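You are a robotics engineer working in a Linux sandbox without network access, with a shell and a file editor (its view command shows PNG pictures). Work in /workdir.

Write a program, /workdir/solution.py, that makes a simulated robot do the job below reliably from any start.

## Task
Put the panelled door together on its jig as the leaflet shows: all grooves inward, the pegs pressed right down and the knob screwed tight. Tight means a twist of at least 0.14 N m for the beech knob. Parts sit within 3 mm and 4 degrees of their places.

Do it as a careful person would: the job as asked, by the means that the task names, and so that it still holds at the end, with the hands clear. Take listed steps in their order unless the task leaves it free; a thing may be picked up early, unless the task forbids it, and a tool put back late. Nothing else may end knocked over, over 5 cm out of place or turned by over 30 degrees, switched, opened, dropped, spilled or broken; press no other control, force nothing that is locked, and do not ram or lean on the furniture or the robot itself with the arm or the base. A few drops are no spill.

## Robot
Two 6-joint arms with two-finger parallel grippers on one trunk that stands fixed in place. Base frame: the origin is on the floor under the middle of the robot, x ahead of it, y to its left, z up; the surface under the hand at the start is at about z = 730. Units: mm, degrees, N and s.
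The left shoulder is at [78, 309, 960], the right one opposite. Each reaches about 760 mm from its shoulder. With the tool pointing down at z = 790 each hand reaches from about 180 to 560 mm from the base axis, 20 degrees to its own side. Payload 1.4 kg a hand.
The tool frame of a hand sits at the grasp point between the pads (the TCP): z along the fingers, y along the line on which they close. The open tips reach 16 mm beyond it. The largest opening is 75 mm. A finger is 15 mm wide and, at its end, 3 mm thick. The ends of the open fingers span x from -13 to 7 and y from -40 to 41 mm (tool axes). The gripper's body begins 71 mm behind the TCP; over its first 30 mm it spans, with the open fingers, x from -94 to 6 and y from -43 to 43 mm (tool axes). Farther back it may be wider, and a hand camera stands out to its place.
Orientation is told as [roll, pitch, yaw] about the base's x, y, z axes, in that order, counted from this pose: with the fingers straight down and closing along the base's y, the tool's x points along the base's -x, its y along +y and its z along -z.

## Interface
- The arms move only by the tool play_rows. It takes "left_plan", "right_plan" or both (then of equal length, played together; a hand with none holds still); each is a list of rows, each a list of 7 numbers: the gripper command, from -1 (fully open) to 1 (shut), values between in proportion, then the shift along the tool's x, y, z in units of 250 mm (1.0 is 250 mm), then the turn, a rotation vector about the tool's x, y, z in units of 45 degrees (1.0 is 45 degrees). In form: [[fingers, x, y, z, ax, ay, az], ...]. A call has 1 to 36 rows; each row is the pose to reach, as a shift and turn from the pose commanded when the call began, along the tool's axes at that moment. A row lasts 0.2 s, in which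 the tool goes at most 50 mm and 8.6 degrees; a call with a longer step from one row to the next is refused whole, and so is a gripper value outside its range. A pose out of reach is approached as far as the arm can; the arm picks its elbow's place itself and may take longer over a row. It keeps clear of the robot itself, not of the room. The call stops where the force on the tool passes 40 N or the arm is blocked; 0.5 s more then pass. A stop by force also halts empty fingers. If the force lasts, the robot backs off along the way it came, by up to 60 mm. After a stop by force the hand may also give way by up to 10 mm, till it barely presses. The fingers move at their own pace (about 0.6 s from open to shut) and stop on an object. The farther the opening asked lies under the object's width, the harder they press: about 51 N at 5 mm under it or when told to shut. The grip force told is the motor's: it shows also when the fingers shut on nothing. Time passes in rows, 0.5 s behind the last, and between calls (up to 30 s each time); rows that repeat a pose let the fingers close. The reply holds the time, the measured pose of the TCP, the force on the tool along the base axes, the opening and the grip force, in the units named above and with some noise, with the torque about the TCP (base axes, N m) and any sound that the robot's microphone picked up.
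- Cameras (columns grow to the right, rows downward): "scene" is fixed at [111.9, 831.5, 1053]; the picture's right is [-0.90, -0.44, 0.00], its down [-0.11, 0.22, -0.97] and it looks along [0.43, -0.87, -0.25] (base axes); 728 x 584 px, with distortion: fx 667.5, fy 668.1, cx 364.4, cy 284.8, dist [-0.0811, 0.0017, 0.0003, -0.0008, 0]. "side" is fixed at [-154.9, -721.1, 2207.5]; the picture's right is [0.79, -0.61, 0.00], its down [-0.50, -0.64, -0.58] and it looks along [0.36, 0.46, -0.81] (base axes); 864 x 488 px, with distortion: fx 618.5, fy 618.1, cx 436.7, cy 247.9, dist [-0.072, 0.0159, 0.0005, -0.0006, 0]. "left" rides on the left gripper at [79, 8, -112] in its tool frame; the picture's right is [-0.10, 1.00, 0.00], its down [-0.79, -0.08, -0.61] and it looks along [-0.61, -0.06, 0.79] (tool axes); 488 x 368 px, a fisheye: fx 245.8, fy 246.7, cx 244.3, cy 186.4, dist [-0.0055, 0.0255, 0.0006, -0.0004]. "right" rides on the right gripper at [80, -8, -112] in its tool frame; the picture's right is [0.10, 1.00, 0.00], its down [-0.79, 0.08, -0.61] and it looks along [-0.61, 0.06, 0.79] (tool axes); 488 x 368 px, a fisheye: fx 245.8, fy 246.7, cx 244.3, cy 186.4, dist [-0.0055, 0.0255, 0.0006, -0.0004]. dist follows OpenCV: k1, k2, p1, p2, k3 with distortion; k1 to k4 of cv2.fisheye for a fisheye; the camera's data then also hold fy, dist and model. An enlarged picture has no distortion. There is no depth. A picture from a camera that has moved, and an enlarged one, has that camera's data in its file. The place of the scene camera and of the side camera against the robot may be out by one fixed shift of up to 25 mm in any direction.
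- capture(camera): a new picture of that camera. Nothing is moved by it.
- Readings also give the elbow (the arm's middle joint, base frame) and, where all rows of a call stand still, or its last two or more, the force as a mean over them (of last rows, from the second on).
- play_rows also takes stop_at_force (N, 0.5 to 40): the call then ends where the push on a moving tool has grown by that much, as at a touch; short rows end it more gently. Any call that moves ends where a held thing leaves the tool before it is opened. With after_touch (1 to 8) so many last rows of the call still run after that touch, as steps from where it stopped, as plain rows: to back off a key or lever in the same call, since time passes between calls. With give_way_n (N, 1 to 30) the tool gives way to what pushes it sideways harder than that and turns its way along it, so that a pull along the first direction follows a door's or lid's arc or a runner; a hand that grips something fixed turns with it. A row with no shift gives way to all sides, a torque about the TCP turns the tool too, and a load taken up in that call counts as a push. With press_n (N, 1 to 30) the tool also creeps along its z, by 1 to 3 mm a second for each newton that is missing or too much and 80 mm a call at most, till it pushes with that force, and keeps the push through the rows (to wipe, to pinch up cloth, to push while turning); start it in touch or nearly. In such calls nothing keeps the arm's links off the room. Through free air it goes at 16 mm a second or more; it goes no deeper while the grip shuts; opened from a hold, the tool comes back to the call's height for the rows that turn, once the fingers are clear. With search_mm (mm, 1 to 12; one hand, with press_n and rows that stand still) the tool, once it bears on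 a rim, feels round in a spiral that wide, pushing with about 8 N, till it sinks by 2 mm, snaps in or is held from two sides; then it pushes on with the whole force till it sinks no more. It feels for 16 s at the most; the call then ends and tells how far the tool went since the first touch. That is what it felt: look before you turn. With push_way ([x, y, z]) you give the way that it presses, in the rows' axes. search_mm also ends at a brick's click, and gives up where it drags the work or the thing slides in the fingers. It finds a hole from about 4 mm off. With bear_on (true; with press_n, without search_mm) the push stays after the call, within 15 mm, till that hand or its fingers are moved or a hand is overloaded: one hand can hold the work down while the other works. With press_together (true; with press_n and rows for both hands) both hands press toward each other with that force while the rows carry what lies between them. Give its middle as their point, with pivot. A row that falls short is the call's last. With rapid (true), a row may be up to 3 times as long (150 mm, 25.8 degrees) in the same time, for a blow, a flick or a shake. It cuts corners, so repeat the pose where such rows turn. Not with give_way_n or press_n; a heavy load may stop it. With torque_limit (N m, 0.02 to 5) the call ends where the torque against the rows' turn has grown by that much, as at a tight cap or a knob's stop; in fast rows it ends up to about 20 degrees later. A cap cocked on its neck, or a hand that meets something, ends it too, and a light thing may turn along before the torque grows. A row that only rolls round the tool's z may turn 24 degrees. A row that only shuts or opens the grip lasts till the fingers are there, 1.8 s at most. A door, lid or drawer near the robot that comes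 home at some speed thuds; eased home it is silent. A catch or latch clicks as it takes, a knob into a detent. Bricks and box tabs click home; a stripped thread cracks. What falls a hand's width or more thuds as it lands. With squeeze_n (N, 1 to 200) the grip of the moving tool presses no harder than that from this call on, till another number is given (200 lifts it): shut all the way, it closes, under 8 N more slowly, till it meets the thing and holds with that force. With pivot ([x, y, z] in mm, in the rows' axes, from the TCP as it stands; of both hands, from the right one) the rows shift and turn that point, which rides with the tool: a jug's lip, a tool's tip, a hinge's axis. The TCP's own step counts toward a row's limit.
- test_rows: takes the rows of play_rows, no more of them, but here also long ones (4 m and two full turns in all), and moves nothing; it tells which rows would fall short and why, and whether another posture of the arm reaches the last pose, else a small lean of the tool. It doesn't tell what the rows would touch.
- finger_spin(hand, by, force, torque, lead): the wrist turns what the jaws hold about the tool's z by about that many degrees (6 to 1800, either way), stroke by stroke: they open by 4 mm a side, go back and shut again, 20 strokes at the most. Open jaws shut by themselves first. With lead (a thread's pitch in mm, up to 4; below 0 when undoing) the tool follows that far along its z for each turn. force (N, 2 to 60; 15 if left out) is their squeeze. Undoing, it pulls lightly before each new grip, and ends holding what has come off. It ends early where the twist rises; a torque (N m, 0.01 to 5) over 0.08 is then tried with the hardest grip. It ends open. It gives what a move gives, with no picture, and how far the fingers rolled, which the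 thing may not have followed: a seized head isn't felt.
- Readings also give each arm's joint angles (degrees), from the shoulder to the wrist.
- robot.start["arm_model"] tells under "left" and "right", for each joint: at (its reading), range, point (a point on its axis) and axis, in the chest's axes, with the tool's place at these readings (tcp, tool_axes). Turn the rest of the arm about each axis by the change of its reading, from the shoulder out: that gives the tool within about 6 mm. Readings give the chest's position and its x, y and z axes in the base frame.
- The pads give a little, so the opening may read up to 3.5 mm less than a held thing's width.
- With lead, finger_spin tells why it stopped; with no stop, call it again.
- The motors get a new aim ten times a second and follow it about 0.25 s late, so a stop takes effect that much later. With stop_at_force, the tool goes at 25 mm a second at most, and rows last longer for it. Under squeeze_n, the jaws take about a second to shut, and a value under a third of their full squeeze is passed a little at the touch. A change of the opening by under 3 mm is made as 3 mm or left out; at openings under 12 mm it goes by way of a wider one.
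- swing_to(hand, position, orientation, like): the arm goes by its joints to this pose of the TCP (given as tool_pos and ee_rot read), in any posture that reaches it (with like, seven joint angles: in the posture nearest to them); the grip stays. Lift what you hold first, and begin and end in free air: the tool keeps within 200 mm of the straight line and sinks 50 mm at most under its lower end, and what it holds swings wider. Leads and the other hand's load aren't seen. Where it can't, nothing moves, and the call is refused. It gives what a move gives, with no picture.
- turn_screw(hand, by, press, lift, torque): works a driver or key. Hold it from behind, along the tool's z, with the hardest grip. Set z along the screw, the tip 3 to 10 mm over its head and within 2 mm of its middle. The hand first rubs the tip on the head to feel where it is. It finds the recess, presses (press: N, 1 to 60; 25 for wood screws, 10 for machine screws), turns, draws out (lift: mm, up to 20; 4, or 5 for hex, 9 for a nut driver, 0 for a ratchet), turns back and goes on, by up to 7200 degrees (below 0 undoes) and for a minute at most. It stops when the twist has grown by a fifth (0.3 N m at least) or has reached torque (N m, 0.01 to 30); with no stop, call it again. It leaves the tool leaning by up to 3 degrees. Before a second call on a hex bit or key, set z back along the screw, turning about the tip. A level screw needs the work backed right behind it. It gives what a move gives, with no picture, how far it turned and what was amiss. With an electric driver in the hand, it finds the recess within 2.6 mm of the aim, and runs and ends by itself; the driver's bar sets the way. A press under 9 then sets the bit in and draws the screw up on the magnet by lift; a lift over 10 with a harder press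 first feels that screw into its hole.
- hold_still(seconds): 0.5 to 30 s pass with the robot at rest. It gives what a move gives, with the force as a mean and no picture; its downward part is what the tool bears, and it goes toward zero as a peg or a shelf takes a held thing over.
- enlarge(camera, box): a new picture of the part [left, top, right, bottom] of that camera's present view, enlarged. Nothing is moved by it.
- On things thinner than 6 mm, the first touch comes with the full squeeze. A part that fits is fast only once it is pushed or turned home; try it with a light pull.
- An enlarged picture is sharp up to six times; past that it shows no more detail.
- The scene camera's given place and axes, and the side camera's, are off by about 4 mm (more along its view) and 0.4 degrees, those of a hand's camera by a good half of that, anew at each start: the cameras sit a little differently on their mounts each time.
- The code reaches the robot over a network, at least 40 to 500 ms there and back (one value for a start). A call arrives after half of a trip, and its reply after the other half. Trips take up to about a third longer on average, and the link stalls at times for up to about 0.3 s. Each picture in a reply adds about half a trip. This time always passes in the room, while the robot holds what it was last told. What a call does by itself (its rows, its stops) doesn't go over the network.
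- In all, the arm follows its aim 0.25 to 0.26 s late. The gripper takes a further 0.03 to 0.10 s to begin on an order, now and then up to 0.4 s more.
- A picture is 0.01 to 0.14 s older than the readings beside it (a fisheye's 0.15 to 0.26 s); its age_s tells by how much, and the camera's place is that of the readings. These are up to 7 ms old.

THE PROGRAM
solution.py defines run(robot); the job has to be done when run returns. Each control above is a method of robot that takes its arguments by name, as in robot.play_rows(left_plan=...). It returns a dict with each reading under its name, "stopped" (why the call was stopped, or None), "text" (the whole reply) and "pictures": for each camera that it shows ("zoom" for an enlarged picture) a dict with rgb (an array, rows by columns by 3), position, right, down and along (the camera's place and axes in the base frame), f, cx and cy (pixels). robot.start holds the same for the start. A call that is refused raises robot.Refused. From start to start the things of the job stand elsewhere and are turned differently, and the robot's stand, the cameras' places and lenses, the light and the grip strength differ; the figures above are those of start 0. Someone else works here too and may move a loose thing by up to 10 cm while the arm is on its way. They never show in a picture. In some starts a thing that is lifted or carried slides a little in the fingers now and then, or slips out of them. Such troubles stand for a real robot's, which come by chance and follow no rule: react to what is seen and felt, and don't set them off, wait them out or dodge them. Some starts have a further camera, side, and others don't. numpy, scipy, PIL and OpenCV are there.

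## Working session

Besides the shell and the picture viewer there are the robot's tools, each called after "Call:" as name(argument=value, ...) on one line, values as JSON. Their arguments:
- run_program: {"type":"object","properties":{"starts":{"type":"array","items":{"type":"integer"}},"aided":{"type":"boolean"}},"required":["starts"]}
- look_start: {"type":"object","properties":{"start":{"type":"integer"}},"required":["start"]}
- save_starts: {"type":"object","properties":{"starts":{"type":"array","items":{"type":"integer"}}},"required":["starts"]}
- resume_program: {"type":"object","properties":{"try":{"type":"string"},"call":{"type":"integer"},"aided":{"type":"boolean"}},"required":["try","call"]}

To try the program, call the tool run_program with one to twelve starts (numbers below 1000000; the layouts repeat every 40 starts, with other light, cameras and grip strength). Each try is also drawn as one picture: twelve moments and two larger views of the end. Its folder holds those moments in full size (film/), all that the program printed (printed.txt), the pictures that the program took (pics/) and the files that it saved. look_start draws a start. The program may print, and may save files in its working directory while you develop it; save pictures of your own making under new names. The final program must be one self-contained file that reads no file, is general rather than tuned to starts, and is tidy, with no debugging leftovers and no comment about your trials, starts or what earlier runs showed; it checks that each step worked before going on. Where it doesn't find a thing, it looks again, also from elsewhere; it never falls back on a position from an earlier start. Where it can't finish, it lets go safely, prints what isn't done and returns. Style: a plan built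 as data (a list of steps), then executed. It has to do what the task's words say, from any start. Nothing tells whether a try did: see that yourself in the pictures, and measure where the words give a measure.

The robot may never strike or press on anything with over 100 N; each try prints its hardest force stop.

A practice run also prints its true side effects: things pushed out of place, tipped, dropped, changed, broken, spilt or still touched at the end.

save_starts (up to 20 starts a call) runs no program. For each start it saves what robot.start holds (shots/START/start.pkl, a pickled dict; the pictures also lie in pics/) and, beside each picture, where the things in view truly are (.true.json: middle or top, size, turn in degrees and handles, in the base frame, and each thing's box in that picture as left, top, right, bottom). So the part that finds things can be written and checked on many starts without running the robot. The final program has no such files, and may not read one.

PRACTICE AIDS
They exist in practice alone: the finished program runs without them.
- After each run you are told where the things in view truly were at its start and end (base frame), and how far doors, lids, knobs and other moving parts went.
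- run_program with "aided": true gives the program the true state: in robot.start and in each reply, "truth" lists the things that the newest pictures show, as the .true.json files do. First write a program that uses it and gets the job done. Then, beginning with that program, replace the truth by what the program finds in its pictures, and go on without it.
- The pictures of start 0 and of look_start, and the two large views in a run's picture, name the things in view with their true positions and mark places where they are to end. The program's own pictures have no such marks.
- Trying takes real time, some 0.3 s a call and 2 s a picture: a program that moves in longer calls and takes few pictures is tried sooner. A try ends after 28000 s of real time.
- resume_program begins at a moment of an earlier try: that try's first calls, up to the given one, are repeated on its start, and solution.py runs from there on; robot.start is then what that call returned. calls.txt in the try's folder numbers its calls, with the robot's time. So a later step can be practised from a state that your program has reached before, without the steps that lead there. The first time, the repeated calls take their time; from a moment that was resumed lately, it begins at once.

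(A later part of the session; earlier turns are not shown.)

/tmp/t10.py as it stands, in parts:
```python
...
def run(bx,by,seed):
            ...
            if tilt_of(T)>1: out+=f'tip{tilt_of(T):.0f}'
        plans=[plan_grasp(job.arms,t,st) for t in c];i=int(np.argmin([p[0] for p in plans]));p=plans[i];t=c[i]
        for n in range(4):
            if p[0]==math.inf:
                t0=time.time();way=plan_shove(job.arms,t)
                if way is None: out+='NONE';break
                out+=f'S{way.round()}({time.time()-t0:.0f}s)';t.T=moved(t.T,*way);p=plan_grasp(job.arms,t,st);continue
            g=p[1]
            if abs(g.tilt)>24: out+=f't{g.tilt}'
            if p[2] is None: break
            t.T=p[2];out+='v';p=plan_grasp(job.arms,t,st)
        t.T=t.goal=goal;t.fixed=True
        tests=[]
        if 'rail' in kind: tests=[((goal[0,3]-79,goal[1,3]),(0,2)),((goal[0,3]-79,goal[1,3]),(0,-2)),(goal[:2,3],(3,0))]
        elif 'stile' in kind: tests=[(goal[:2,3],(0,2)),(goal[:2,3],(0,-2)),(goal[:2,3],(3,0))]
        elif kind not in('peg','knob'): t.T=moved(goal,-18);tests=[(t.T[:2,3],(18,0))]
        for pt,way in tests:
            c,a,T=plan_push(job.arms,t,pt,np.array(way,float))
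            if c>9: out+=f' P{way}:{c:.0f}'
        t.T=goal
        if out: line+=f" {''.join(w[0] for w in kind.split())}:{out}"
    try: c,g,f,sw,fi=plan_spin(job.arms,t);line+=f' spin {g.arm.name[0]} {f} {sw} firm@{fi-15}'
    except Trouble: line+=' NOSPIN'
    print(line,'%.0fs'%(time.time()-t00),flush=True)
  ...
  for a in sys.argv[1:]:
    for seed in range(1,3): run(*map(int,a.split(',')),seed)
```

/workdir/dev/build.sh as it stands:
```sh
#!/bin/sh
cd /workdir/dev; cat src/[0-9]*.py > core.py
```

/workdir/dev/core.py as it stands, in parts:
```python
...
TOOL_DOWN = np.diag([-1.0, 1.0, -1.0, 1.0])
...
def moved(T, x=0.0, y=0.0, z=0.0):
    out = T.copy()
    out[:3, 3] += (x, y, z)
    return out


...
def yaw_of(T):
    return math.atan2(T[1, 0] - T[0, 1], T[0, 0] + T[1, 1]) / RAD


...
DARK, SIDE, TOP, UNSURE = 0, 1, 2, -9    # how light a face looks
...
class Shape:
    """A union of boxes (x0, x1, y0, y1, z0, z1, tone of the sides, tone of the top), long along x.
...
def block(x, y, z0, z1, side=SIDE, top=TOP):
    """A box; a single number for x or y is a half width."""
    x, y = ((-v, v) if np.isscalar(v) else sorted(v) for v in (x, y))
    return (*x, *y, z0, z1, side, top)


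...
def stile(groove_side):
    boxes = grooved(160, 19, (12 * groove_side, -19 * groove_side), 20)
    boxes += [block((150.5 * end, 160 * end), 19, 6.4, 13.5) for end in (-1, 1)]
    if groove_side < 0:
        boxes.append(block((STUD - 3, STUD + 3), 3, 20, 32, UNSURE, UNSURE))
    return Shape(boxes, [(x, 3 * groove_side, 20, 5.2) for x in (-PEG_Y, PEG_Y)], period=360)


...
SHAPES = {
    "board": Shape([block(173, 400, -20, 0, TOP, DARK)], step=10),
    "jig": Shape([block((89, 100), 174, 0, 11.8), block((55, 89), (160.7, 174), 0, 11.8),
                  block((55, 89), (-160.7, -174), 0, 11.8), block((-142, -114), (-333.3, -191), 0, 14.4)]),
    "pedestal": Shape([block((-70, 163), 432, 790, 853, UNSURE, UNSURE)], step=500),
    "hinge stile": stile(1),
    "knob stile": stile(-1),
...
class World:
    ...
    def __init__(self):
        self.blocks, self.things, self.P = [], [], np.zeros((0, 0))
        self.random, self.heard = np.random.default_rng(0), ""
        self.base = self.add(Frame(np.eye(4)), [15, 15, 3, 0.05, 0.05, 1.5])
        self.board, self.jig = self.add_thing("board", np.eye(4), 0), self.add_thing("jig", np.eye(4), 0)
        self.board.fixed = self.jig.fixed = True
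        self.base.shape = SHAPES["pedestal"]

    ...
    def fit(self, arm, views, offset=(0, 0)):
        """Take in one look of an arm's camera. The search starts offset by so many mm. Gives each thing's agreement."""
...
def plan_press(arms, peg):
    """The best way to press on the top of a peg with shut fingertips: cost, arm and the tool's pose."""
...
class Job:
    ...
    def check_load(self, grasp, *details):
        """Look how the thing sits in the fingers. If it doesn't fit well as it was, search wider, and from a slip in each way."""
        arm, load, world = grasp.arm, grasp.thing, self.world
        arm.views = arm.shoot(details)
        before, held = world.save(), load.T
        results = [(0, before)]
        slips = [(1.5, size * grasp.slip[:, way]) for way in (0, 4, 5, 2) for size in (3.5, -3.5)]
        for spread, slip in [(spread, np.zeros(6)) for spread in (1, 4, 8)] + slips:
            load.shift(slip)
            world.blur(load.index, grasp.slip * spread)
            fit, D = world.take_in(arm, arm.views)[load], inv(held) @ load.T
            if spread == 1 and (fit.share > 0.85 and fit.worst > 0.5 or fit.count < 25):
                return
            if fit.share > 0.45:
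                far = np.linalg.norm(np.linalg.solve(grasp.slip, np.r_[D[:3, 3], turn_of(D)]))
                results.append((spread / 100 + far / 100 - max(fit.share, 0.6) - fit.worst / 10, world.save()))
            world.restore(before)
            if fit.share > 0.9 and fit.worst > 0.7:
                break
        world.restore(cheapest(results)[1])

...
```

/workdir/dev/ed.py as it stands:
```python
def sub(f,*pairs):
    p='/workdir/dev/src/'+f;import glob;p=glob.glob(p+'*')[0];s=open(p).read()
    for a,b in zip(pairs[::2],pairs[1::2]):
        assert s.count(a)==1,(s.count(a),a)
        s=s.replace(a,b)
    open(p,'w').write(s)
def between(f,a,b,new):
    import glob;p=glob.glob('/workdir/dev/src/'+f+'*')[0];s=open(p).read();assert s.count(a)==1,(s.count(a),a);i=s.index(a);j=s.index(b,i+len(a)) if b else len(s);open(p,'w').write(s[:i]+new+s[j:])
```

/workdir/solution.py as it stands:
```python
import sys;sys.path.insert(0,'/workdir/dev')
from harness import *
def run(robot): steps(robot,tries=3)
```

View /tmp/s1.png

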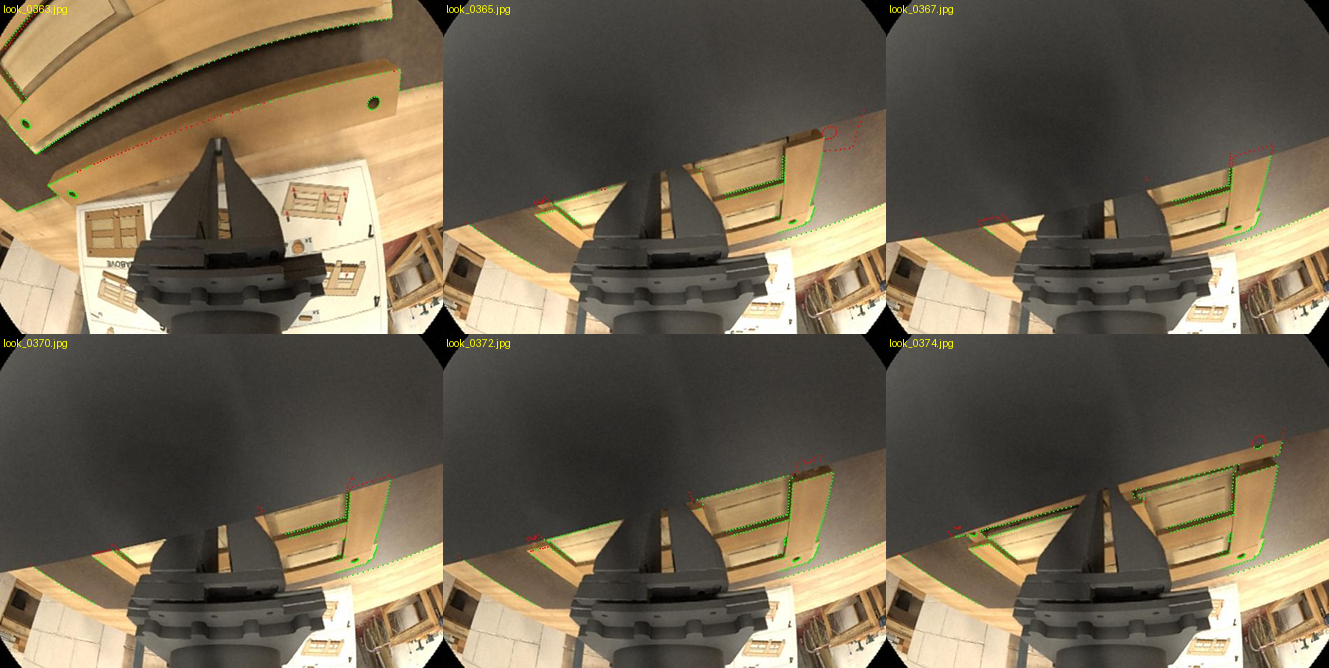

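```bash
cd /workdir; cat > /tmp/e3.py <<'E'
import sys;sys.path.insert(0,'/workdir/dev')
from ed import *
sub('2','''    "hinge stile": stile(1),''','''    "pedestal's cover": Shape([block((-70, 166), 435, 790, 855, UNSURE, UNSURE)], step=500),    # what it may hide from a camera
    "hinge stile": stile(1),''')
sub('4','self.base.shape = SHAPES["pedestal"]','''self.base.shape = SHAPES["pedestal's cover"]''')
sub('7','            if fit.share > 0.45:\n','            if fit.share > 0.45 and (spread == 1 or fit.hits > 18):\n')
E
python3 /tmp/e3.py; sh dev/build.sh; grep -n 'base\.shape\|self\.base\]' dev/core.py | cut -c1-150
python3 - <<'E'
s=open('/tmp/t10.py').read()
s=s.replace("if abs(g.tilt)>24: out+=f't{g.tilt}'","if abs(g.tilt)>24 or kind in('peg','knob stile'): out+=f'{g.arm.name[0]}{g.tilt}'+(f'f{yaw_of(g.hold@TOOL_DOWN):.0f}' if kind!='peg' else '')+f'[{p[0]:.0f}]'")
s=s.replace("        t.T=goal\n        if out","        t.T=goal\n        if kind=='peg': t.T=moved(goal,z=3);c,a,T=plan_press(job.arms,t);out+=f'p{a.name[0]}{c:.0f}'\n        if out")
s=s.replace("range(1,3)","range(1,2)")
open('/tmp/t10.py','w').write(s)
E
(OMP_NUM_THREADS=1 python3 /tmp/t10.py 485,55 385,105 485,105 385,-45 335,-45 335,5 > /tmp/o1.txt &  OMP_NUM_THREADS=1 python3 /tmp/t10.py 485,5 435,55 435,5 435,105 385,55 335,105 485,-45 > /tmp/o2.txt; wait); cat /tmp/o1.txt /tmp/o2.txt
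```

```text
702:        self.base.shape = SHAPES["pedestal's cover"]
824:            return expected_edges(view, things + [self.base], things), fingers
917:            edges = [e for view in views for e in expected_edges(view, things + [self.base], [trial])]
934:        edges = [e for view in views for e in expected_edges(view, things + [self.base], wanted)]
942:        _, T = best_match(plan_map(views, grid, [self.base]), grid, 480, range(-20, 21, 2), board_zones)
951:        image = plan_map(views, grid, [self.base], footprint(self.board.shape, flat(0, 0), grid, -6))
485,55 s1: er:v sp:v lp:S[-45.   0.](1s) ks:l-32f-105[16] p:l8[4]pl2 p:l16[9]pl3 p:r0[0]pr2 p:r8[3]pr4 spin l 45 150 firm@-90 23s
385,105 s1: er:v ks:l-8f-90[4] p:l0[1]pl2 p:l0[1]pl2 p:r0[0]pr2 p:r0[1]pr2 spin l 45 150 firm@-90 28s
485,105 s1: er:v sp:v sp:v lp:S[-45.   0.](1s) ks:l-32f-90[13] p:l0[1]pl2 p:l8[3]pl3 p:r0[0]pr2 p:r16[6]pr6 k:v spin l 45 150 firm@-90 23s
385,-45 s1: er:v er:v ks:r-16f-30[10] p:r0[1]pl2 p:r8[6]pl2 p:r0[0]pr2 p:r0[0]pr2 spin r 120 150 firm@90 30s
335,-45 s1: er:v er:v sp:v sm:S[45. -0.](9s) sp:v ks:r-8f-90[9] p:r8[1]pl2 p:r8[2]pl2 p:r8[1]pr2 p:r8[1]pr2 spin r 90 120 firm@75 53s
335,5 s1: er:v sp:v lp:v sm:S[45. -0.](8s) sp:v ks:l-8f-90[9] p:r8[1]pl2 p:l16[6]pl2 p:r8[1]pr2 p:r8[1]pr2 spin l 60 150 firm@-75 52s
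485,5 s1: er:v er:v sp:v lp:S[-45.   0.](1s) ks:l-40f-120[19]vl0f-90[0] p:r16[6]pl2 p:r0[12]vl8[3]pl4 p:r0[0]pr2 p:r0[2]pr4 spin l 45 150 firm@-90 29s
435,55 s1: er:v sp:v ks:l-24f-120[10] p:l0[2]pl2 p:l8[5]pl2 p:r0[0]pr2 p:r0[1]pr3 spin l 45 150 firm@-90 24s
435,5 s1: er:v er:v ks:l-32f-135[15] p:r8[3]pl2 p:l16[7]pl2 p:r0[0]pr2 p:r0[1]pr2 spin l 30 150 firm@-90 24s
435,105 s1: er:v sp:v ks:l-24f-120[9] p:l0[1]pl2 p:l0[2]pl2 p:r0[0]pr2 p:r0[2]pr4 spin l 45 150 firm@-90 22s
385,55 s1: er:v ks:l-16f-150[8] p:l0[1]pl2 p:l8[3]pl2 p:r0[0]pr2 p:r0[1]pr2 spin l 30 150 firm@-90 26s
335,105 s1: er:v lp:v sm:S[ 0. 45.](6s)v sp:v lp:v ks:l-8f-90[7] p:l8[1]pl2 p:l8[2]pl2 p:r8[1]pl2 p:r8[1]pr2 spin l 60 150 firm@-75 52s
485,-45 s1: er:v er:v lm:v lp:S[-45.   0.](1s) ks:r-40f-60[19]vr0f-90[0] p:r0[2]pl2 p:r0[13]vl8[4]pl5 p:r0[0]pr2 p:r0[1]pr3 spin r 120 150 firm@90 26s
```

```bash
cd /workdir; sed -i 's/tries=3/tries=5/' solution.py; cat solution.py; df -h . | tail -1; du -sh runs
```

```text
import sys;sys.path.insert(0,'/workdir/dev')
from harness import *
def run(robot): steps(robot,tries=5)
/dev/vda        252G  4.8G   77G   6% /
3.0G	runs
```

Call:
run_program(starts=[224,253,244,255,257,262,263,266,272,276,277,278])

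```text
start 224: the program ran to its end; ended at 1887 s after 798 calls; force stops 0; side effects: none; picture: runs/046_start224/film.png
truly, at the start (base frame, mm): knob stile middle [632.0, -45.0, 766.0], turned -90.0 degrees; end rail middle [547.0, 177.0, 760.0], turned -90.0 degrees; end rail middle [547.0, 317.0, 760.0], turned -90.0 degrees; middle rail middle [547.0, 247.0, 760.0], turned -90.0 degrees; long muntin middle [409.0, 245.0, 760.0], turned -90.0 degrees; short muntin middle [347.0, 225.0, 760.0], turned -90.0 degrees; long panel middle [613.0, -330.0, 759.0], turned -90.0 degrees; short panel middle [437.0, -277.0, 759.0], turned -90.0 degrees; long panel middle [526.0, -330.0, 759.0], turned -90.0 degrees; short panel middle [437.0, -394.0, 759.0], turned -90.0 degrees; walnut peg middle [357.0, -250.0, 769.0], turned -90.0 degrees; walnut peg middle [357.0, -288.0, 769.0], turned -90.0 degrees; walnut peg middle [357.0, -326.0, 769.0], turned -90.0 degrees; walnut peg middle [357.0, -364.0, 769.0], turned -90.0 degrees; beech knob middle [357.0, -417.0, 765.0], turned -90.0 degrees; door jig board middle [485.0, -45.0, 747.0], turned -90.0 degrees
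truly, at the end (base frame, mm): knob stile middle [392.0, -44.0, 766.0], turned -90.0 degrees; end rail middle [474.0, 96.0, 760.0], turned 90.0 degrees; end rail middle [473.0, -184.0, 760.0], turned -90.0 degrees; middle rail middle [473.0, -18.0, 760.0], turned -90.0 degrees; long muntin middle [474.0, -100.0, 760.0], turned -91.0 degrees; short muntin middle [474.0, 38.0, 760.0], turned -90.0 degrees; long panel middle [435.0, -100.0, 759.0], turned -90.0 degrees; short panel middle [436.0, 38.0, 759.0], turned -90.0 degrees; long panel middle [512.0, -101.0, 759.0], turned 89.0 degrees; short panel middle [512.0, 38.0, 759.0], turned 90.0 degrees; walnut peg middle [551.0, 94.0, 770.0], turned 28.0 degrees; walnut peg middle [396.0, 94.0, 770.0], turned 78.0 degrees; walnut peg middle [551.0, -182.0, 770.0], turned 30.0 degrees; walnut peg middle [394.0, -182.0, 770.0], turned -61.0 degrees; beech knob middle [392.0, -18.0, 785.0], turned 31.0 degrees
[730 1715s] The knob is tight: the wrist reads 0.25 N m.
real 2604 s 0@0 1@0 2@14 3@61 4@98 5@142 6@189 7@244 8@284 9@322 10@359 11@405 12@444 13@483 14@537 15@573 16@609 17@632 18@731 19@792

start 253: the program ran to its end; ended at 1734 s after 681 calls; force stops 0; side effects: none; picture: runs/046_start253/film.png
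truly, at the start (base frame, mm): knob stile middle [482.0, 5.0, 766.0], turned -90.0 degrees; end rail middle [397.0, 227.0, 760.0], turned -90.0 degrees; end rail middle [397.0, 367.0, 760.0], turned -90.0 degrees; middle rail middle [397.0, 297.0, 760.0], turned -90.0 degrees; long muntin middle [259.0, 295.0, 760.0], turned -90.0 degrees; short muntin middle [197.0, 275.0, 760.0], turned -90.0 degrees; long panel middle [463.0, -280.0, 759.0], turned -90.0 degrees; short panel middle [287.0, -227.0, 759.0], turned -90.0 degrees; long panel middle [376.0, -280.0, 759.0], turned -90.0 degrees; short panel middle [287.0, -344.0, 759.0], turned -90.0 degrees; walnut peg middle [207.0, -200.0, 769.0], turned -90.0 degrees; walnut peg middle [207.0, -238.0, 769.0], turned -90.0 degrees; walnut peg middle [207.0, -276.0, 769.0], turned -90.0 degrees; walnut peg middle [207.0, -314.0, 769.0], turned -90.0 degrees; beech knob middle [207.0, -367.0, 765.0], turned -90.0 degrees; door jig board middle [335.0, 5.0, 747.0], turned -90.0 degrees
truly, at the end (base frame, mm): knob stile middle [242.0, 5.0, 766.0], turned -90.0 degrees; end rail middle [324.0, -135.0, 760.0], turned -90.0 degrees; end rail middle [324.0, 145.0, 760.0], turned 90.0 degrees; middle rail middle [324.0, 32.0, 760.0], turned -90.0 degrees; long muntin middle [324.0, -50.0, 760.0], turned 90.0 degrees; short muntin middle [325.0, 87.0, 760.0], turned -90.0 degrees; long panel middle [285.0, -51.0, 759.0], turned -90.0 degrees; short panel middle [363.0, 88.0, 759.0], turned -90.0 degrees; long panel middle [362.0, -50.0, 759.0], turned -90.0 degrees; short panel middle [286.0, 87.0, 759.0], turned 90.0 degrees; walnut peg middle [246.0, 143.0, 770.0], turned -166.0 degrees; walnut peg middle [402.0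, 143.0, 770.0], turned -103.0 degrees; walnut peg middle [402.0, -133.0, 770.0], turned -119.0 degrees; walnut peg middle [245.0, -133.0, 770.0], turned -31.0 degrees; beech knob middle [242.0, 31.0, 785.0], turned -44.0 degrees
[670 1692s] The knob is tight: the wrist reads 0.25 N m.
real 2561 s 0@0 1@6 2@16 3@40 4@63 5@112 6@158 7@201 8@240 9@295 10@332 11@367 12@423 13@457 14@482 15@515 16@539 17@558 18@671 19@675

start 244: the program ran to its end; ended at 1739 s after 730 calls; force stops 0; side effects: none; picture: runs/046_start244/film.png
truly, at the start (base frame, mm): knob stile middle [632.0, 105.0, 766.0], turned -90.0 degrees; end rail middle [547.0, 327.0, 760.0], turned -90.0 degrees; end rail middle [547.0, 467.0, 760.0], turned -90.0 degrees; middle rail middle [547.0, 397.0, 760.0], turned -90.0 degrees; long muntin middle [409.0, 395.0, 760.0], turned -90.0 degrees; short muntin middle [347.0, 375.0, 760.0], turned -90.0 degrees; long panel middle [613.0, -180.0, 759.0], turned -90.0 degrees; short panel middle [437.0, -127.0, 759.0], turned -90.0 degrees; long panel middle [526.0, -180.0, 759.0], turned -90.0 degrees; short panel middle [437.0, -244.0, 759.0], turned -90.0 degrees; walnut peg middle [357.0, -100.0, 769.0], turned -90.0 degrees; walnut peg middle [357.0, -138.0, 769.0], turned -90.0 degrees; walnut peg middle [357.0, -176.0, 769.0], turned -90.0 degrees; walnut peg middle [357.0, -214.0, 769.0], turned -90.0 degrees; beech knob middle [357.0, -267.0, 765.0], turned -90.0 degrees; door jig board middle [485.0, 105.0, 747.0], turned -90.0 degrees
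truly, at the end (base frame, mm): knob stile middle [392.0, 106.0, 766.0], turned -90.0 degrees; end rail middle [473.0, -35.0, 760.0], turned -90.0 degrees; end rail middle [474.0, 245.0, 760.0], turned 90.0 degrees; middle rail middle [474.0, 131.0, 760.0], turned -90.0 degrees; long muntin middle [474.0, 49.0, 760.0], turned 90.0 degrees; short muntin middle [474.0, 187.0, 760.0], turned 90.0 degrees; long panel middle [436.0, 50.0, 759.0], turned -90.0 degrees; short panel middle [512.0, 187.0, 759.0], turned -90.0 degrees; long panel middle [512.0, 49.0, 759.0], turned -90.0 degrees; short panel middle [436.0, 187.0, 759.0], turned -90.0 degrees; walnut peg middle [396.0, 244.0, 770.0], turned 60.0 degrees; walnut peg middle [552.0, 243.0, 770.0], turned -45.0 degrees; walnut peg middle [551.0, -33.0, 770.0], turned 147.0 degrees; walnut peg middle [395.0, -32.0, 770.0], turned -104.0 degrees; beech knob middle [392.0, 132.0, 785.0], turned -33.0 degrees
[722 1711s] The knob is tight: the wrist reads 0.28 N m.
real 2549 s 0@0 1@0 2@13 3@47 4@71 5@111 6@185 7@232 8@278 9@318 10@369 11@416 12@442 13@480 14@513 15@548 16@594 17@630 18@723 19@725

start 255: the program ran to its end; ended at 1637 s after 685 calls; force stops 0; side effects: none; picture: runs/046_start255/film.png
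truly, at the start (base frame, mm): knob stile middle [582.0, 105.0, 766.0], turned -90.0 degrees; end rail middle [497.0, 327.0, 760.0], turned -90.0 degrees; end rail middle [497.0, 467.0, 760.0], turned -90.0 degrees; middle rail middle [497.0, 397.0, 760.0], turned -90.0 degrees; long muntin middle [359.0, 395.0, 760.0], turned -90.0 degrees; short muntin middle [297.0, 375.0, 760.0], turned -90.0 degrees; long panel middle [563.0, -180.0, 759.0], turned -90.0 degrees; short panel middle [387.0, -127.0, 759.0], turned -90.0 degrees; long panel middle [476.0, -180.0, 759.0], turned -90.0 degrees; short panel middle [387.0, -244.0, 759.0], turned -90.0 degrees; walnut peg middle [307.0, -100.0, 769.0], turned -90.0 degrees; walnut peg middle [307.0, -138.0, 769.0], turned -90.0 degrees; walnut peg middle [307.0, -176.0, 769.0], turned -90.0 degrees; walnut peg middle [307.0, -214.0, 769.0], turned -90.0 degrees; beech knob middle [307.0, -267.0, 765.0], turned -90.0 degrees; door jig board middle [435.0, 105.0, 747.0], turned -90.0 degrees
truly, at the end (base frame, mm): knob stile middle [342.0, 106.0, 766.0], turned -90.0 degrees; end rail middle [423.0, -35.0, 760.0], turned -90.0 degrees; end rail middle [424.0, 245.0, 760.0], turned 90.0 degrees; middle rail middle [424.0, 131.0, 760.0], turned -90.0 degrees; long muntin middle [424.0, 49.0, 760.0], turned 90.0 degrees; short muntin middle [425.0, 187.0, 760.0], turned 90.0 degrees; long panel middle [385.0, 49.0, 759.0], turned 90.0 degrees; short panel middle [463.0, 187.0, 759.0], turned -90.0 degrees; long panel middle [462.0, 48.0, 759.0], turned -90.0 degrees; short panel middle [386.0, 187.0, 759.0], turned -90.0 degrees; walnut peg middle [345.0, 244.0, 770.0], turned -134.0 degrees; walnut peg middle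 [502.0, 243.0, 770.0], turned -75.0 degrees; walnut peg middle [345.0, -32.0, 770.0], turned -75.0 degrees; walnut peg middle [502.0, -33.0, 770.0], turned 36.0 degrees; beech knob middle [342.0, 132.0, 785.0], turned 56.0 degrees; door jig board middle [435.0, 105.0, 747.0], turned -90.0 degrees
[44 154s]   !! play_rows stopped in row 6 (left hand): the held thing left the tool None
[45 156s] middle rail: the middle rail slipped out of the fingers. Trying again.
[677 1613s] The knob is tight: the wrist reads 0.30 N m.
real 2349 s 0@0 1@0 2@12 3@36 4@73 5@113 6@156 7@202 8@243 9@284 10@339 11@376 12@428 13@460 14@495 15@528 16@563 17@583 18@678 19@680

start 257: the program ran to its end; ended at 1625 s after 679 calls; force stops 0; side effects: none; picture: runs/046_start257/film.png
truly, at the start (base frame, mm): knob stile middle [582.0, 55.0, 766.0], turned -90.0 degrees; end rail middle [497.0, 277.0, 760.0], turned -90.0 degrees; end rail middle [497.0, 417.0, 760.0], turned -90.0 degrees; middle rail middle [497.0, 347.0, 760.0], turned -90.0 degrees; long muntin middle [359.0, 345.0, 760.0], turned -90.0 degrees; short muntin middle [297.0, 325.0, 760.0], turned -90.0 degrees; long panel middle [563.0, -230.0, 759.0], turned -90.0 degrees; short panel middle [387.0, -177.0, 759.0], turned -90.0 degrees; long panel middle [476.0, -230.0, 759.0], turned -90.0 degrees; short panel middle [387.0, -294.0, 759.0], turned -90.0 degrees; walnut peg middle [307.0, -150.0, 769.0], turned -90.0 degrees; walnut peg middle [307.0, -188.0, 769.0], turned -90.0 degrees; walnut peg middle [307.0, -226.0, 769.0], turned -90.0 degrees; walnut peg middle [307.0, -264.0, 769.0], turned -90.0 degrees; beech knob middle [307.0, -317.0, 765.0], turned -90.0 degrees; door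 jig board middle [435.0, 55.0, 747.0], turned -90.0 degrees
truly, at the end (base frame, mm): knob stile middle [342.0, 55.0, 766.0], turned -90.0 degrees; end rail middle [423.0, -85.0, 760.0], turned -90.0 degrees; end rail middle [424.0, 195.0, 760.0], turned 90.0 degrees; middle rail middle [423.0, 81.0, 760.0], turned -90.0 degrees; long muntin middle [424.0, -1.0, 760.0], turned 90.0 degrees; short muntin middle [424.0, 137.0, 760.0], turned 90.0 degrees; long panel middle [386.0, 0.0, 759.0], turned 90.0 degrees; short panel middle [462.0, 137.0, 759.0], turned -90.0 degrees; long panel middle [462.0, -1.0, 759.0], turned -90.0 degrees; short panel middle [386.0, 138.0, 759.0], turned -90.0 degrees; walnut peg middle [346.0, 193.0, 770.0], turned -149.0 degrees; walnut peg middle [502.0, 193.0, 770.0], turned 166.0 degrees; walnut peg middle [345.0, -83.0, 770.0], turned -74.0 degrees; walnut peg middle [501.0, -83.0, 770.0], turned 30.0 degrees; beech knob middle [342.0, 81.0, 785.0], turned 74.0 degrees
[669 1592s] The knob is tight: the wrist reads 0.30 N m.
real 2300 s 0@0 1@0 2@13 3@41 4@64 5@104 6@168 7@212 8@252 9@292 10@327 11@378 12@435 13@470 14@506 15@530 16@554 17@574 18@670 19@672

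start 262: the program ran to its end; ended at 1750 s after 725 calls; force stops 0; side effects: none; picture: runs/046_start262/film.png
truly, at the start (base frame, mm): knob stile middle [632.0, 5.0, 766.0], turned -90.0 degrees; end rail middle [547.0, 227.0, 760.0], turned -90.0 degrees; end rail middle [547.0, 367.0, 760.0], turned -90.0 degrees; middle rail middle [547.0, 297.0, 760.0], turned -90.0 degrees; long muntin middle [409.0, 295.0, 760.0], turned -90.0 degrees; short muntin middle [347.0, 275.0, 760.0], turned -90.0 degrees; long panel middle [613.0, -280.0, 759.0], turned -90.0 degrees; short panel middle [437.0, -227.0, 759.0], turned -90.0 degrees; long panel middle [526.0, -280.0, 759.0], turned -90.0 degrees; short panel middle [437.0, -344.0, 759.0], turned -90.0 degrees; walnut peg middle [357.0, -200.0, 769.0], turned -90.0 degrees; walnut peg middle [357.0, -238.0, 769.0], turned -90.0 degrees; walnut peg middle [357.0, -276.0, 769.0], turned -90.0 degrees; walnut peg middle [357.0, -314.0, 769.0], turned -90.0 degrees; beech knob middle [357.0, -367.0, 765.0], turned -90.0 degrees
truly, at the end (base frame, mm): knob stile middle [393.0, 5.0, 766.0], turned -90.0 degrees; end rail middle [474.0, -135.0, 760.0], turned -90.0 degrees; end rail middle [474.0, 145.0, 760.0], turned 90.0 degrees; middle rail middle [474.0, 31.0, 760.0], turned -90.0 degrees; long muntin middle [474.0, -51.0, 760.0], turned -90.0 degrees; short muntin middle [474.0, 88.0, 760.0], turned -90.0 degrees; long panel middle [436.0, -51.0, 759.0], turned -90.0 degrees; short panel middle [512.0, 88.0, 759.0], turned -90.0 degrees; long panel middle [512.0, -51.0, 759.0], turned -90.0 degrees; short panel middle [436.0, 88.0, 759.0], turned 90.0 degrees; walnut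 peg middle [552.0, 143.0, 770.0], turned -45.0 degrees; walnut peg middle [396.0, -133.0, 770.0], turned -74.0 degrees; walnut peg middle [552.0, -133.0, 770.0], turned 44.0 degrees; walnut peg middle [395.0, 143.0, 770.0], turned -151.0 degrees; beech knob middle [392.0, 31.0, 785.0], turned 67.0 degrees
[715 1714s] The knob is tight: the wrist reads 0.24 N m.
real 2503 s 0@0 1@0 2@13 3@58 4@84 5@128 6@191 7@235 8@272 9@310 10@345 11@398 12@449 13@487 14@526 15@562 16@596 17@621 18@716 19@718

start 263: the program ran to its end; ended at 1526 s after 603 calls; force stops 0; side effects: none; picture: runs/046_start263/film.png
truly, at the start (base frame, mm): knob stile middle [532.0, -45.0, 766.0], turned -90.0 degrees; end rail middle [447.0, 177.0, 760.0], turned -90.0 degrees; end rail middle [447.0, 317.0, 760.0], turned -90.0 degrees; middle rail middle [447.0, 247.0, 760.0], turned -90.0 degrees; long muntin middle [309.0, 245.0, 760.0], turned -90.0 degrees; short muntin middle [247.0, 225.0, 760.0], turned -90.0 degrees; long panel middle [513.0, -330.0, 759.0], turned -90.0 degrees; short panel middle [337.0, -277.0, 759.0], turned -90.0 degrees; long panel middle [426.0, -330.0, 759.0], turned -90.0 degrees; short panel middle [337.0, -394.0, 759.0], turned -90.0 degrees; walnut peg middle [257.0, -250.0, 769.0], turned -90.0 degrees; walnut peg middle [257.0, -288.0, 769.0], turned -90.0 degrees; walnut peg middle [257.0, -326.0, 769.0], turned -90.0 degrees; walnut peg middle [257.0, -364.0, 769.0], turned -90.0 degrees; beech knob middle [257.0, -417.0, 765.0], turned -90.0 degrees; door jig board middle [385.0, -45.0, 747.0], turned -90.0 degrees
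truly, at the end (base frame, mm): knob stile middle [261.0, -37.0, 772.0], turned -89.0 degrees; end rail middle [374.0, -185.0, 760.0], turned -90.0 degrees; end rail middle [373.0, 95.0, 760.0], turned 91.0 degrees; middle rail middle [373.0, -19.0, 760.0], turned -90.0 degrees; long muntin middle [374.0, -101.0, 760.0], turned -90.0 degrees; short muntin middle [374.0, 37.0, 760.0], turned -90.0 degrees; long panel middle [334.0, -100.0, 759.0], turned 90.0 degrees; short panel middle [336.0, 37.0, 759.0], turned -90.0 degrees; long panel middle [413.0, -101.0, 759.0], turned 90.0 degrees; short panel middle [412.0, 37.0, 759.0], turned 90.0 degrees; walnut peg middle [257.0, -250.0, 769.0], turned -90.0 degrees; walnut peg middle [257.0, -288.0, 769.0], turned -90.0 degrees; walnut peg middle [257.0, -326.0, 769.0], turned -90.0 degrees; walnut peg middle [257.0, -364.0, 769.0], turned -90.0 degrees; beech knob middle [257.0, -417.0, 765.0], turned -90.0 degrees
[433 1077s] knob stile: the knob stile does not come down at its place. Trying again.
[482 1189s] knob stile: the knob stile could not be taken. Trying again.
[537 1341s] knob stile: the knob stile could not be taken. Trying again.
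[566 1420s] knob stile: the knob stile could not be taken. Trying again.
[599 1513s] TROUBLE the knob stile could not be taken
real 2016 s 0@0 1@0 2@12 3@55 4@81 5@123 6@168 7@215 8@255 9@291 10@327

start 266: the program ran to its end; ended at 1913 s after 718 calls; force stops 0; side effects: none; picture: runs/046_start266/film.png
truly, at the start (base frame, mm): knob stile middle [582.0, 5.0, 766.0], turned -90.0 degrees; end rail middle [497.0, 227.0, 760.0], turned -90.0 degrees; end rail middle [497.0, 367.0, 760.0], turned -90.0 degrees; middle rail middle [497.0, 297.0, 760.0], turned -90.0 degrees; long muntin middle [359.0, 295.0, 760.0], turned -90.0 degrees; short muntin middle [297.0, 275.0, 760.0], turned -90.0 degrees; long panel middle [563.0, -280.0, 759.0], turned -90.0 degrees; short panel middle [387.0, -227.0, 759.0], turned -90.0 degrees; long panel middle [476.0, -280.0, 759.0], turned -90.0 degrees; short panel middle [387.0, -344.0, 759.0], turned -90.0 degrees; walnut peg middle [307.0, -200.0, 769.0], turned -90.0 degrees; walnut peg middle [307.0, -238.0, 769.0], turned -90.0 degrees; walnut peg middle [307.0, -276.0, 769.0], turned -90.0 degrees; walnut peg middle [307.0, -314.0, 769.0], turned -90.0 degrees; beech knob middle [307.0, -367.0, 765.0], turned -90.0 degrees
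truly, at the end (base frame, mm): knob stile middle [343.0, 6.0, 766.0], turned -90.0 degrees; end rail middle [424.0, -134.0, 760.0], turned -90.0 degrees; end rail middle [424.0, 146.0, 760.0], turned 90.0 degrees; middle rail middle [424.0, 32.0, 760.0], turned -90.0 degrees; long muntin middle [424.0, -51.0, 760.0], turned -90.0 degrees; short muntin middle [424.0, 87.0, 760.0], turned -90.0 degrees; long panel middle [386.0, -51.0, 759.0], turned 90.0 degrees; short panel middle [386.0, 87.0, 759.0], turned -90.0 degrees; long panel middle [462.0, -51.0, 759.0], turned -90.0 degrees; short panel middle [462.0, 87.0, 759.0], turned 90.0 degrees; walnut peg middle [502.0, 143.0, 770.0], turned -31.0 degrees; walnut peg middle [345.0, -132.0, 770.0], turned -73.0 degrees; walnut peg middle [346.0, 144.0, 770.0], turned -150.0 degrees; walnut peg middle [502.0, -133.0, 770.0], turned -175.0 degrees; beech knob middle [343.0, 32.0, 785.0], turned -90.0 degrees
[421 1137s] knob stile: the knob stile sticks. Trying again.
[707 1871s] The knob is tight: the wrist reads 0.26 N m.
real 2881 s 0@0 1@0 2@13 3@54 4@78 5@120 6@167 7@219 8@256 9@294 10@340 11@380 12@460 13@484 14@512 15@544 16@589 17@609 18@708 19@712

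start 272: the program ran to its end; ended at 2154 s after 771 calls; force stops 0; side effects: none; picture: runs/046_start272/film.png
truly, at the start (base frame, mm): knob stile middle [632.0, 5.0, 766.0], turned -90.0 degrees; end rail middle [547.0, 227.0, 760.0], turned -90.0 degrees; end rail middle [547.0, 367.0, 760.0], turned -90.0 degrees; middle rail middle [547.0, 297.0, 760.0], turned -90.0 degrees; long muntin middle [409.0, 295.0, 760.0], turned -90.0 degrees; short muntin middle [347.0, 275.0, 760.0], turned -90.0 degrees; long panel middle [613.0, -280.0, 759.0], turned -90.0 degrees; short panel middle [437.0, -227.0, 759.0], turned -90.0 degrees; long panel middle [526.0, -280.0, 759.0], turned -90.0 degrees; short panel middle [437.0, -344.0, 759.0], turned -90.0 degrees; walnut peg middle [357.0, -200.0, 769.0], turned -90.0 degrees; walnut peg middle [357.0, -238.0, 769.0], turned -90.0 degrees; walnut peg middle [357.0, -276.0, 769.0], turned -90.0 degrees; walnut peg middle [357.0, -314.0, 769.0], turned -90.0 degrees; beech knob middle [357.0, -367.0, 765.0], turned -90.0 degrees
truly, at the end (base frame, mm): knob stile middle [392.0, 5.0, 766.0], turned -90.0 degrees; end rail middle [472.0, -134.0, 760.0], turned -90.0 degrees; end rail middle [474.0, 146.0, 760.0], turned 90.0 degrees; middle rail middle [473.0, 31.0, 760.0], turned -90.0 degrees; long muntin middle [474.0, -50.0, 760.0], turned 90.0 degrees; short muntin middle [474.0, 88.0, 760.0], turned -90.0 degrees; long panel middle [436.0, -50.0, 759.0], turned 89.0 degrees; short panel middle [512.0, 88.0, 759.0], turned 90.0 degrees; long panel middle [512.0, -51.0, 759.0], turned -90.0 degrees; short panel middle [436.0, 88.0, 759.0], turned 90.0 degrees; walnut peg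 middle [396.0, 143.0, 770.0], turned -165.0 degrees; walnut peg middle [552.0, 143.0, 770.0], turned 73.0 degrees; walnut peg middle [394.0, -133.0, 770.0], turned -60.0 degrees; walnut peg middle [551.0, -133.0, 770.0], turned -178.0 degrees; beech knob middle [392.0, 31.0, 785.0], turned -120.0 degrees
[761 2114s] The knob is tight: the wrist reads 0.39 N m.
real 3077 s 0@0 1@0 2@14 3@57 4@104 5@155 6@217 7@262 8@302 9@340 10@377 11@426 12@495 13@519 14@568 15@602 16@648 17@667 18@762 19@764

start 276: the program ran to its end; ended at 2001 s after 789 calls; force stops 0; side effects: none; picture: runs/046_start276/film.png
truly, at the start (base frame, mm): knob stile middle [482.0, 105.0, 766.0], turned -90.0 degrees; end rail middle [397.0, 327.0, 760.0], turned -90.0 degrees; end rail middle [397.0, 467.0, 760.0], turned -90.0 degrees; middle rail middle [397.0, 397.0, 760.0], turned -90.0 degrees; long muntin middle [259.0, 395.0, 760.0], turned -90.0 degrees; short muntin middle [197.0, 375.0, 760.0], turned -90.0 degrees; long panel middle [463.0, -180.0, 759.0], turned -90.0 degrees; short panel middle [287.0, -127.0, 759.0], turned -90.0 degrees; long panel middle [376.0, -180.0, 759.0], turned -90.0 degrees; short panel middle [287.0, -244.0, 759.0], turned -90.0 degrees; walnut peg middle [207.0, -100.0, 769.0], turned -90.0 degrees; walnut peg middle [207.0, -138.0, 769.0], turned -90.0 degrees; walnut peg middle [207.0, -176.0, 769.0], turned -90.0 degrees; walnut peg middle [207.0, -214.0, 769.0], turned -90.0 degrees; beech knob middle [207.0, -267.0, 765.0], turned -90.0 degrees; hinge stile middle [404.0, 105.0, 760.0], turned -90.0 degrees
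truly, at the end (base frame, mm): knob stile middle [242.0, 105.0, 766.0], turned -90.0 degrees; end rail middle [324.0, -35.0, 760.0], turned -90.0 degrees; end rail middle [324.0, 245.0, 760.0], turned 90.0 degrees; middle rail middle [324.0, 131.0, 760.0], turned -90.0 degrees; long muntin middle [323.0, 49.0, 760.0], turned 90.0 degrees; short muntin middle [324.0, 187.0, 760.0], turned 90.0 degrees; long panel middle [285.0, 49.0, 759.0], turned -90.0 degrees; short panel middle [362.0, 187.0, 759.0], turned -90.0 degrees; long panel middle [362.0, 49.0, 759.0], turned -91.0 degrees; short panel middle [286.0, 187.0, 759.0], turned -90.0 degrees; walnut peg middle [245.0, 243.0, 770.0], turned -73.0 degrees; walnut peg middle [402.0, 243.0, 770.0], turned -122.0 degrees; walnut peg middle [246.0, -33.0, 770.0], turned -75.0 degrees; walnut peg middle [402.0, -33.0, 770.0], turned -166.0 degrees; beech knob middle [242.0, 131.0, 785.0], turned -83.0 degrees; door jig board middle [335.0, 105.0, 747.0], turned -90.0 degrees
[201 541s]   !! play_rows stopped in row 7 (left hand): the held thing left the tool None
[202 543s] long muntin: the long muntin slipped out of the fingers. Trying again.
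[384 945s]   !! play_rows stopped in row 13 (right hand): the held thing left the tool None
[385 947s] second short panel: the short panel slipped out of the fingers. Trying again.
[514 1277s]   !! play_rows stopped in row 6 (left hand): the held thing left the tool None
[515 1279s] knob stile: the knob stile slipped out of the fingers. Trying again.
[781 1976s] The knob is tight: the wrist reads 0.24 N m.
real 2781 s 0@0 1@0 2@13 3@39 4@62 5@104 6@150 7@194 8@249 9@374 10@431 11@486 12@550 13@582 14@616 15@641 16@673 17@691 18@782 19@784

start 277: the program ran to its end; ended at 6 s after 2 calls; force stops 0; side effects: none; picture: runs/046_start277/film.png
truly, at the start (base frame, mm): knob stile middle [532.0, -45.0, 766.0], turned -90.0 degrees; end rail middle [447.0, 177.0, 760.0], turned -90.0 degrees; end rail middle [447.0, 317.0, 760.0], turned -90.0 degrees; middle rail middle [447.0, 247.0, 760.0], turned -90.0 degrees; long muntin middle [309.0, 245.0, 760.0], turned -90.0 degrees; short muntin middle [247.0, 225.0, 760.0], turned -90.0 degrees; long panel middle [513.0, -330.0, 759.0], turned -90.0 degrees; short panel middle [337.0, -277.0, 759.0], turned -90.0 degrees; long panel middle [426.0, -330.0, 759.0], turned -90.0 degrees; short panel middle [337.0, -394.0, 759.0], turned -90.0 degrees; walnut peg middle [257.0, -250.0, 769.0], turned -90.0 degrees; walnut peg middle [257.0, -288.0, 769.0], turned -90.0 degrees; walnut peg middle [257.0, -326.0, 769.0], turned -90.0 degrees; walnut peg middle [257.0, -364.0, 769.0], turned -90.0 degrees; beech knob middle [257.0, -417.0, 765.0], turned -90.0 degrees; door jig board middle [385.0, -45.0, 747.0], turned -90.0 degrees
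truly, at the end (base frame, mm): knob stile middle [532.0, -45.0, 766.0], turned -90.0 degrees; end rail middle [447.0, 177.0, 760.0], turned -90.0 degrees; end rail middle [447.0, 317.0, 760.0], turned -90.0 degrees; middle rail middle [447.0, 247.0, 760.0], turned -90.0 degrees; long muntin middle [309.0, 245.0, 760.0], turned -90.0 degrees; short muntin middle [247.0, 225.0, 760.0], turned -90.0 degrees; long panel middle [513.0, -330.0, 759.0], turned -90.0 degrees; short panel middle [337.0, -277.0, 759.0], turned -90.0 degrees; long panel middle [426.0, -330.0, 759.0], turned -90.0 degrees; short panel middle [337.0, -394.0, 759.0], turned -90.0 degrees; walnut peg middle [257.0, -250.0, 769.0], turned -90.0 degrees; walnut peg middle [257.0, -288.0, 769.0], turned -90.0 degrees; walnut peg middle [257.0, -326.0, 769.0], turned -90.0 degrees; walnut peg middle [257.0, -364.0, 769.0], turned -90.0 degrees; beech knob middle [257.0, -417.0, 765.0], turned -90.0 degrees; door jig board middle [385.0, -45.0, 747.0], turned -90.0 degrees
[0 0s] finding the parts: the right arm finds no clear way. Trying again.
[0 0s] finding the parts: the right arm finds no clear way. Trying again.
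[0 0s] finding the parts: the right arm finds no clear way. Trying again.
[0 0s] finding the parts: the right arm finds no clear way. Trying again.
[0 0s] TROUBLE the right arm finds no clear way
[2 6s] The right hand is not clear: the right arm finds no clear way.
real 7 s 0@0

start 278: the program ran to its end; ended at 1330 s after 539 calls; force stops 0; side effects: none; picture: runs/046_start278/film.png
truly, at the start (base frame, mm): knob stile middle [532.0, 55.0, 766.0], turned -90.0 degrees; end rail middle [447.0, 277.0, 760.0], turned -90.0 degrees; end rail middle [447.0, 417.0, 760.0], turned -90.0 degrees; middle rail middle [447.0, 347.0, 760.0], turned -90.0 degrees; long muntin middle [309.0, 345.0, 760.0], turned -90.0 degrees; short muntin middle [247.0, 325.0, 760.0], turned -90.0 degrees; long panel middle [513.0, -230.0, 759.0], turned -90.0 degrees; short panel middle [337.0, -177.0, 759.0], turned -90.0 degrees; long panel middle [426.0, -230.0, 759.0], turned -90.0 degrees; short panel middle [337.0, -294.0, 759.0], turned -90.0 degrees; walnut peg middle [257.0, -150.0, 769.0], turned -90.0 degrees; walnut peg middle [257.0, -188.0, 769.0], turned -90.0 degrees; walnut peg middle [257.0, -226.0, 769.0], turned -90.0 degrees; walnut peg middle [257.0, -264.0, 769.0], turned -90.0 degrees; beech knob middle [257.0, -317.0, 765.0], turned -90.0 degrees; door jig board middle [385.0, 55.0, 747.0], turned -90.0 degrees
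truly, at the end (base frame, mm): knob stile middle [293.0, 55.0, 766.0], turned -90.0 degrees; end rail middle [374.0, -86.0, 760.0], turned -90.0 degrees; end rail middle [374.0, 195.0, 760.0], turned 90.0 degrees; middle rail middle [374.0, 81.0, 760.0], turned -90.0 degrees; long muntin middle [374.0, -2.0, 760.0], turned 90.0 degrees; short muntin middle [374.0, 137.0, 760.0], turned 90.0 degrees; long panel middle [335.0, -1.0, 759.0], turned -90.0 degrees; short panel middle [412.0, 137.0, 759.0], turned -90.0 degrees; long panel middle [412.0, -2.0, 759.0], turned -90.0 degrees; short panel middle [335.0, 137.0, 759.0], turned -90.0 degrees; walnut peg middle [257.0, -150.0, 769.0], turned -78.0 degrees; walnut peg middle [257.0, -188.0, 769.0], turned -90.0 degrees; walnut peg middle [257.0, -226.0, 769.0], turned -90.0 degrees; walnut peg middle [257.0, -264.0, 769.0], turned -90.0 degrees; beech knob middle [257.0, -317.0, 765.0], turned -90.0 degrees
[386 870s]   !! play_rows stopped in row 6 (left hand): the held thing left the tool None
[387 872s] left peg of the knob stile: the peg slipped out of the fingers. Trying again.
[427 988s] left peg of the knob stile: not found: peg. Trying again.
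[464 1100s] left peg of the knob stile: not found: peg. Trying again.
[501 1213s] left peg of the knob stile: not found: peg. Trying again.
[538 1325s] TROUBLE not found: peg
real 1646 s 0@0 1@0 2@13 3@41 4@66 5@107 6@150 7@195 8@232 9@273 10@310 11@352
```

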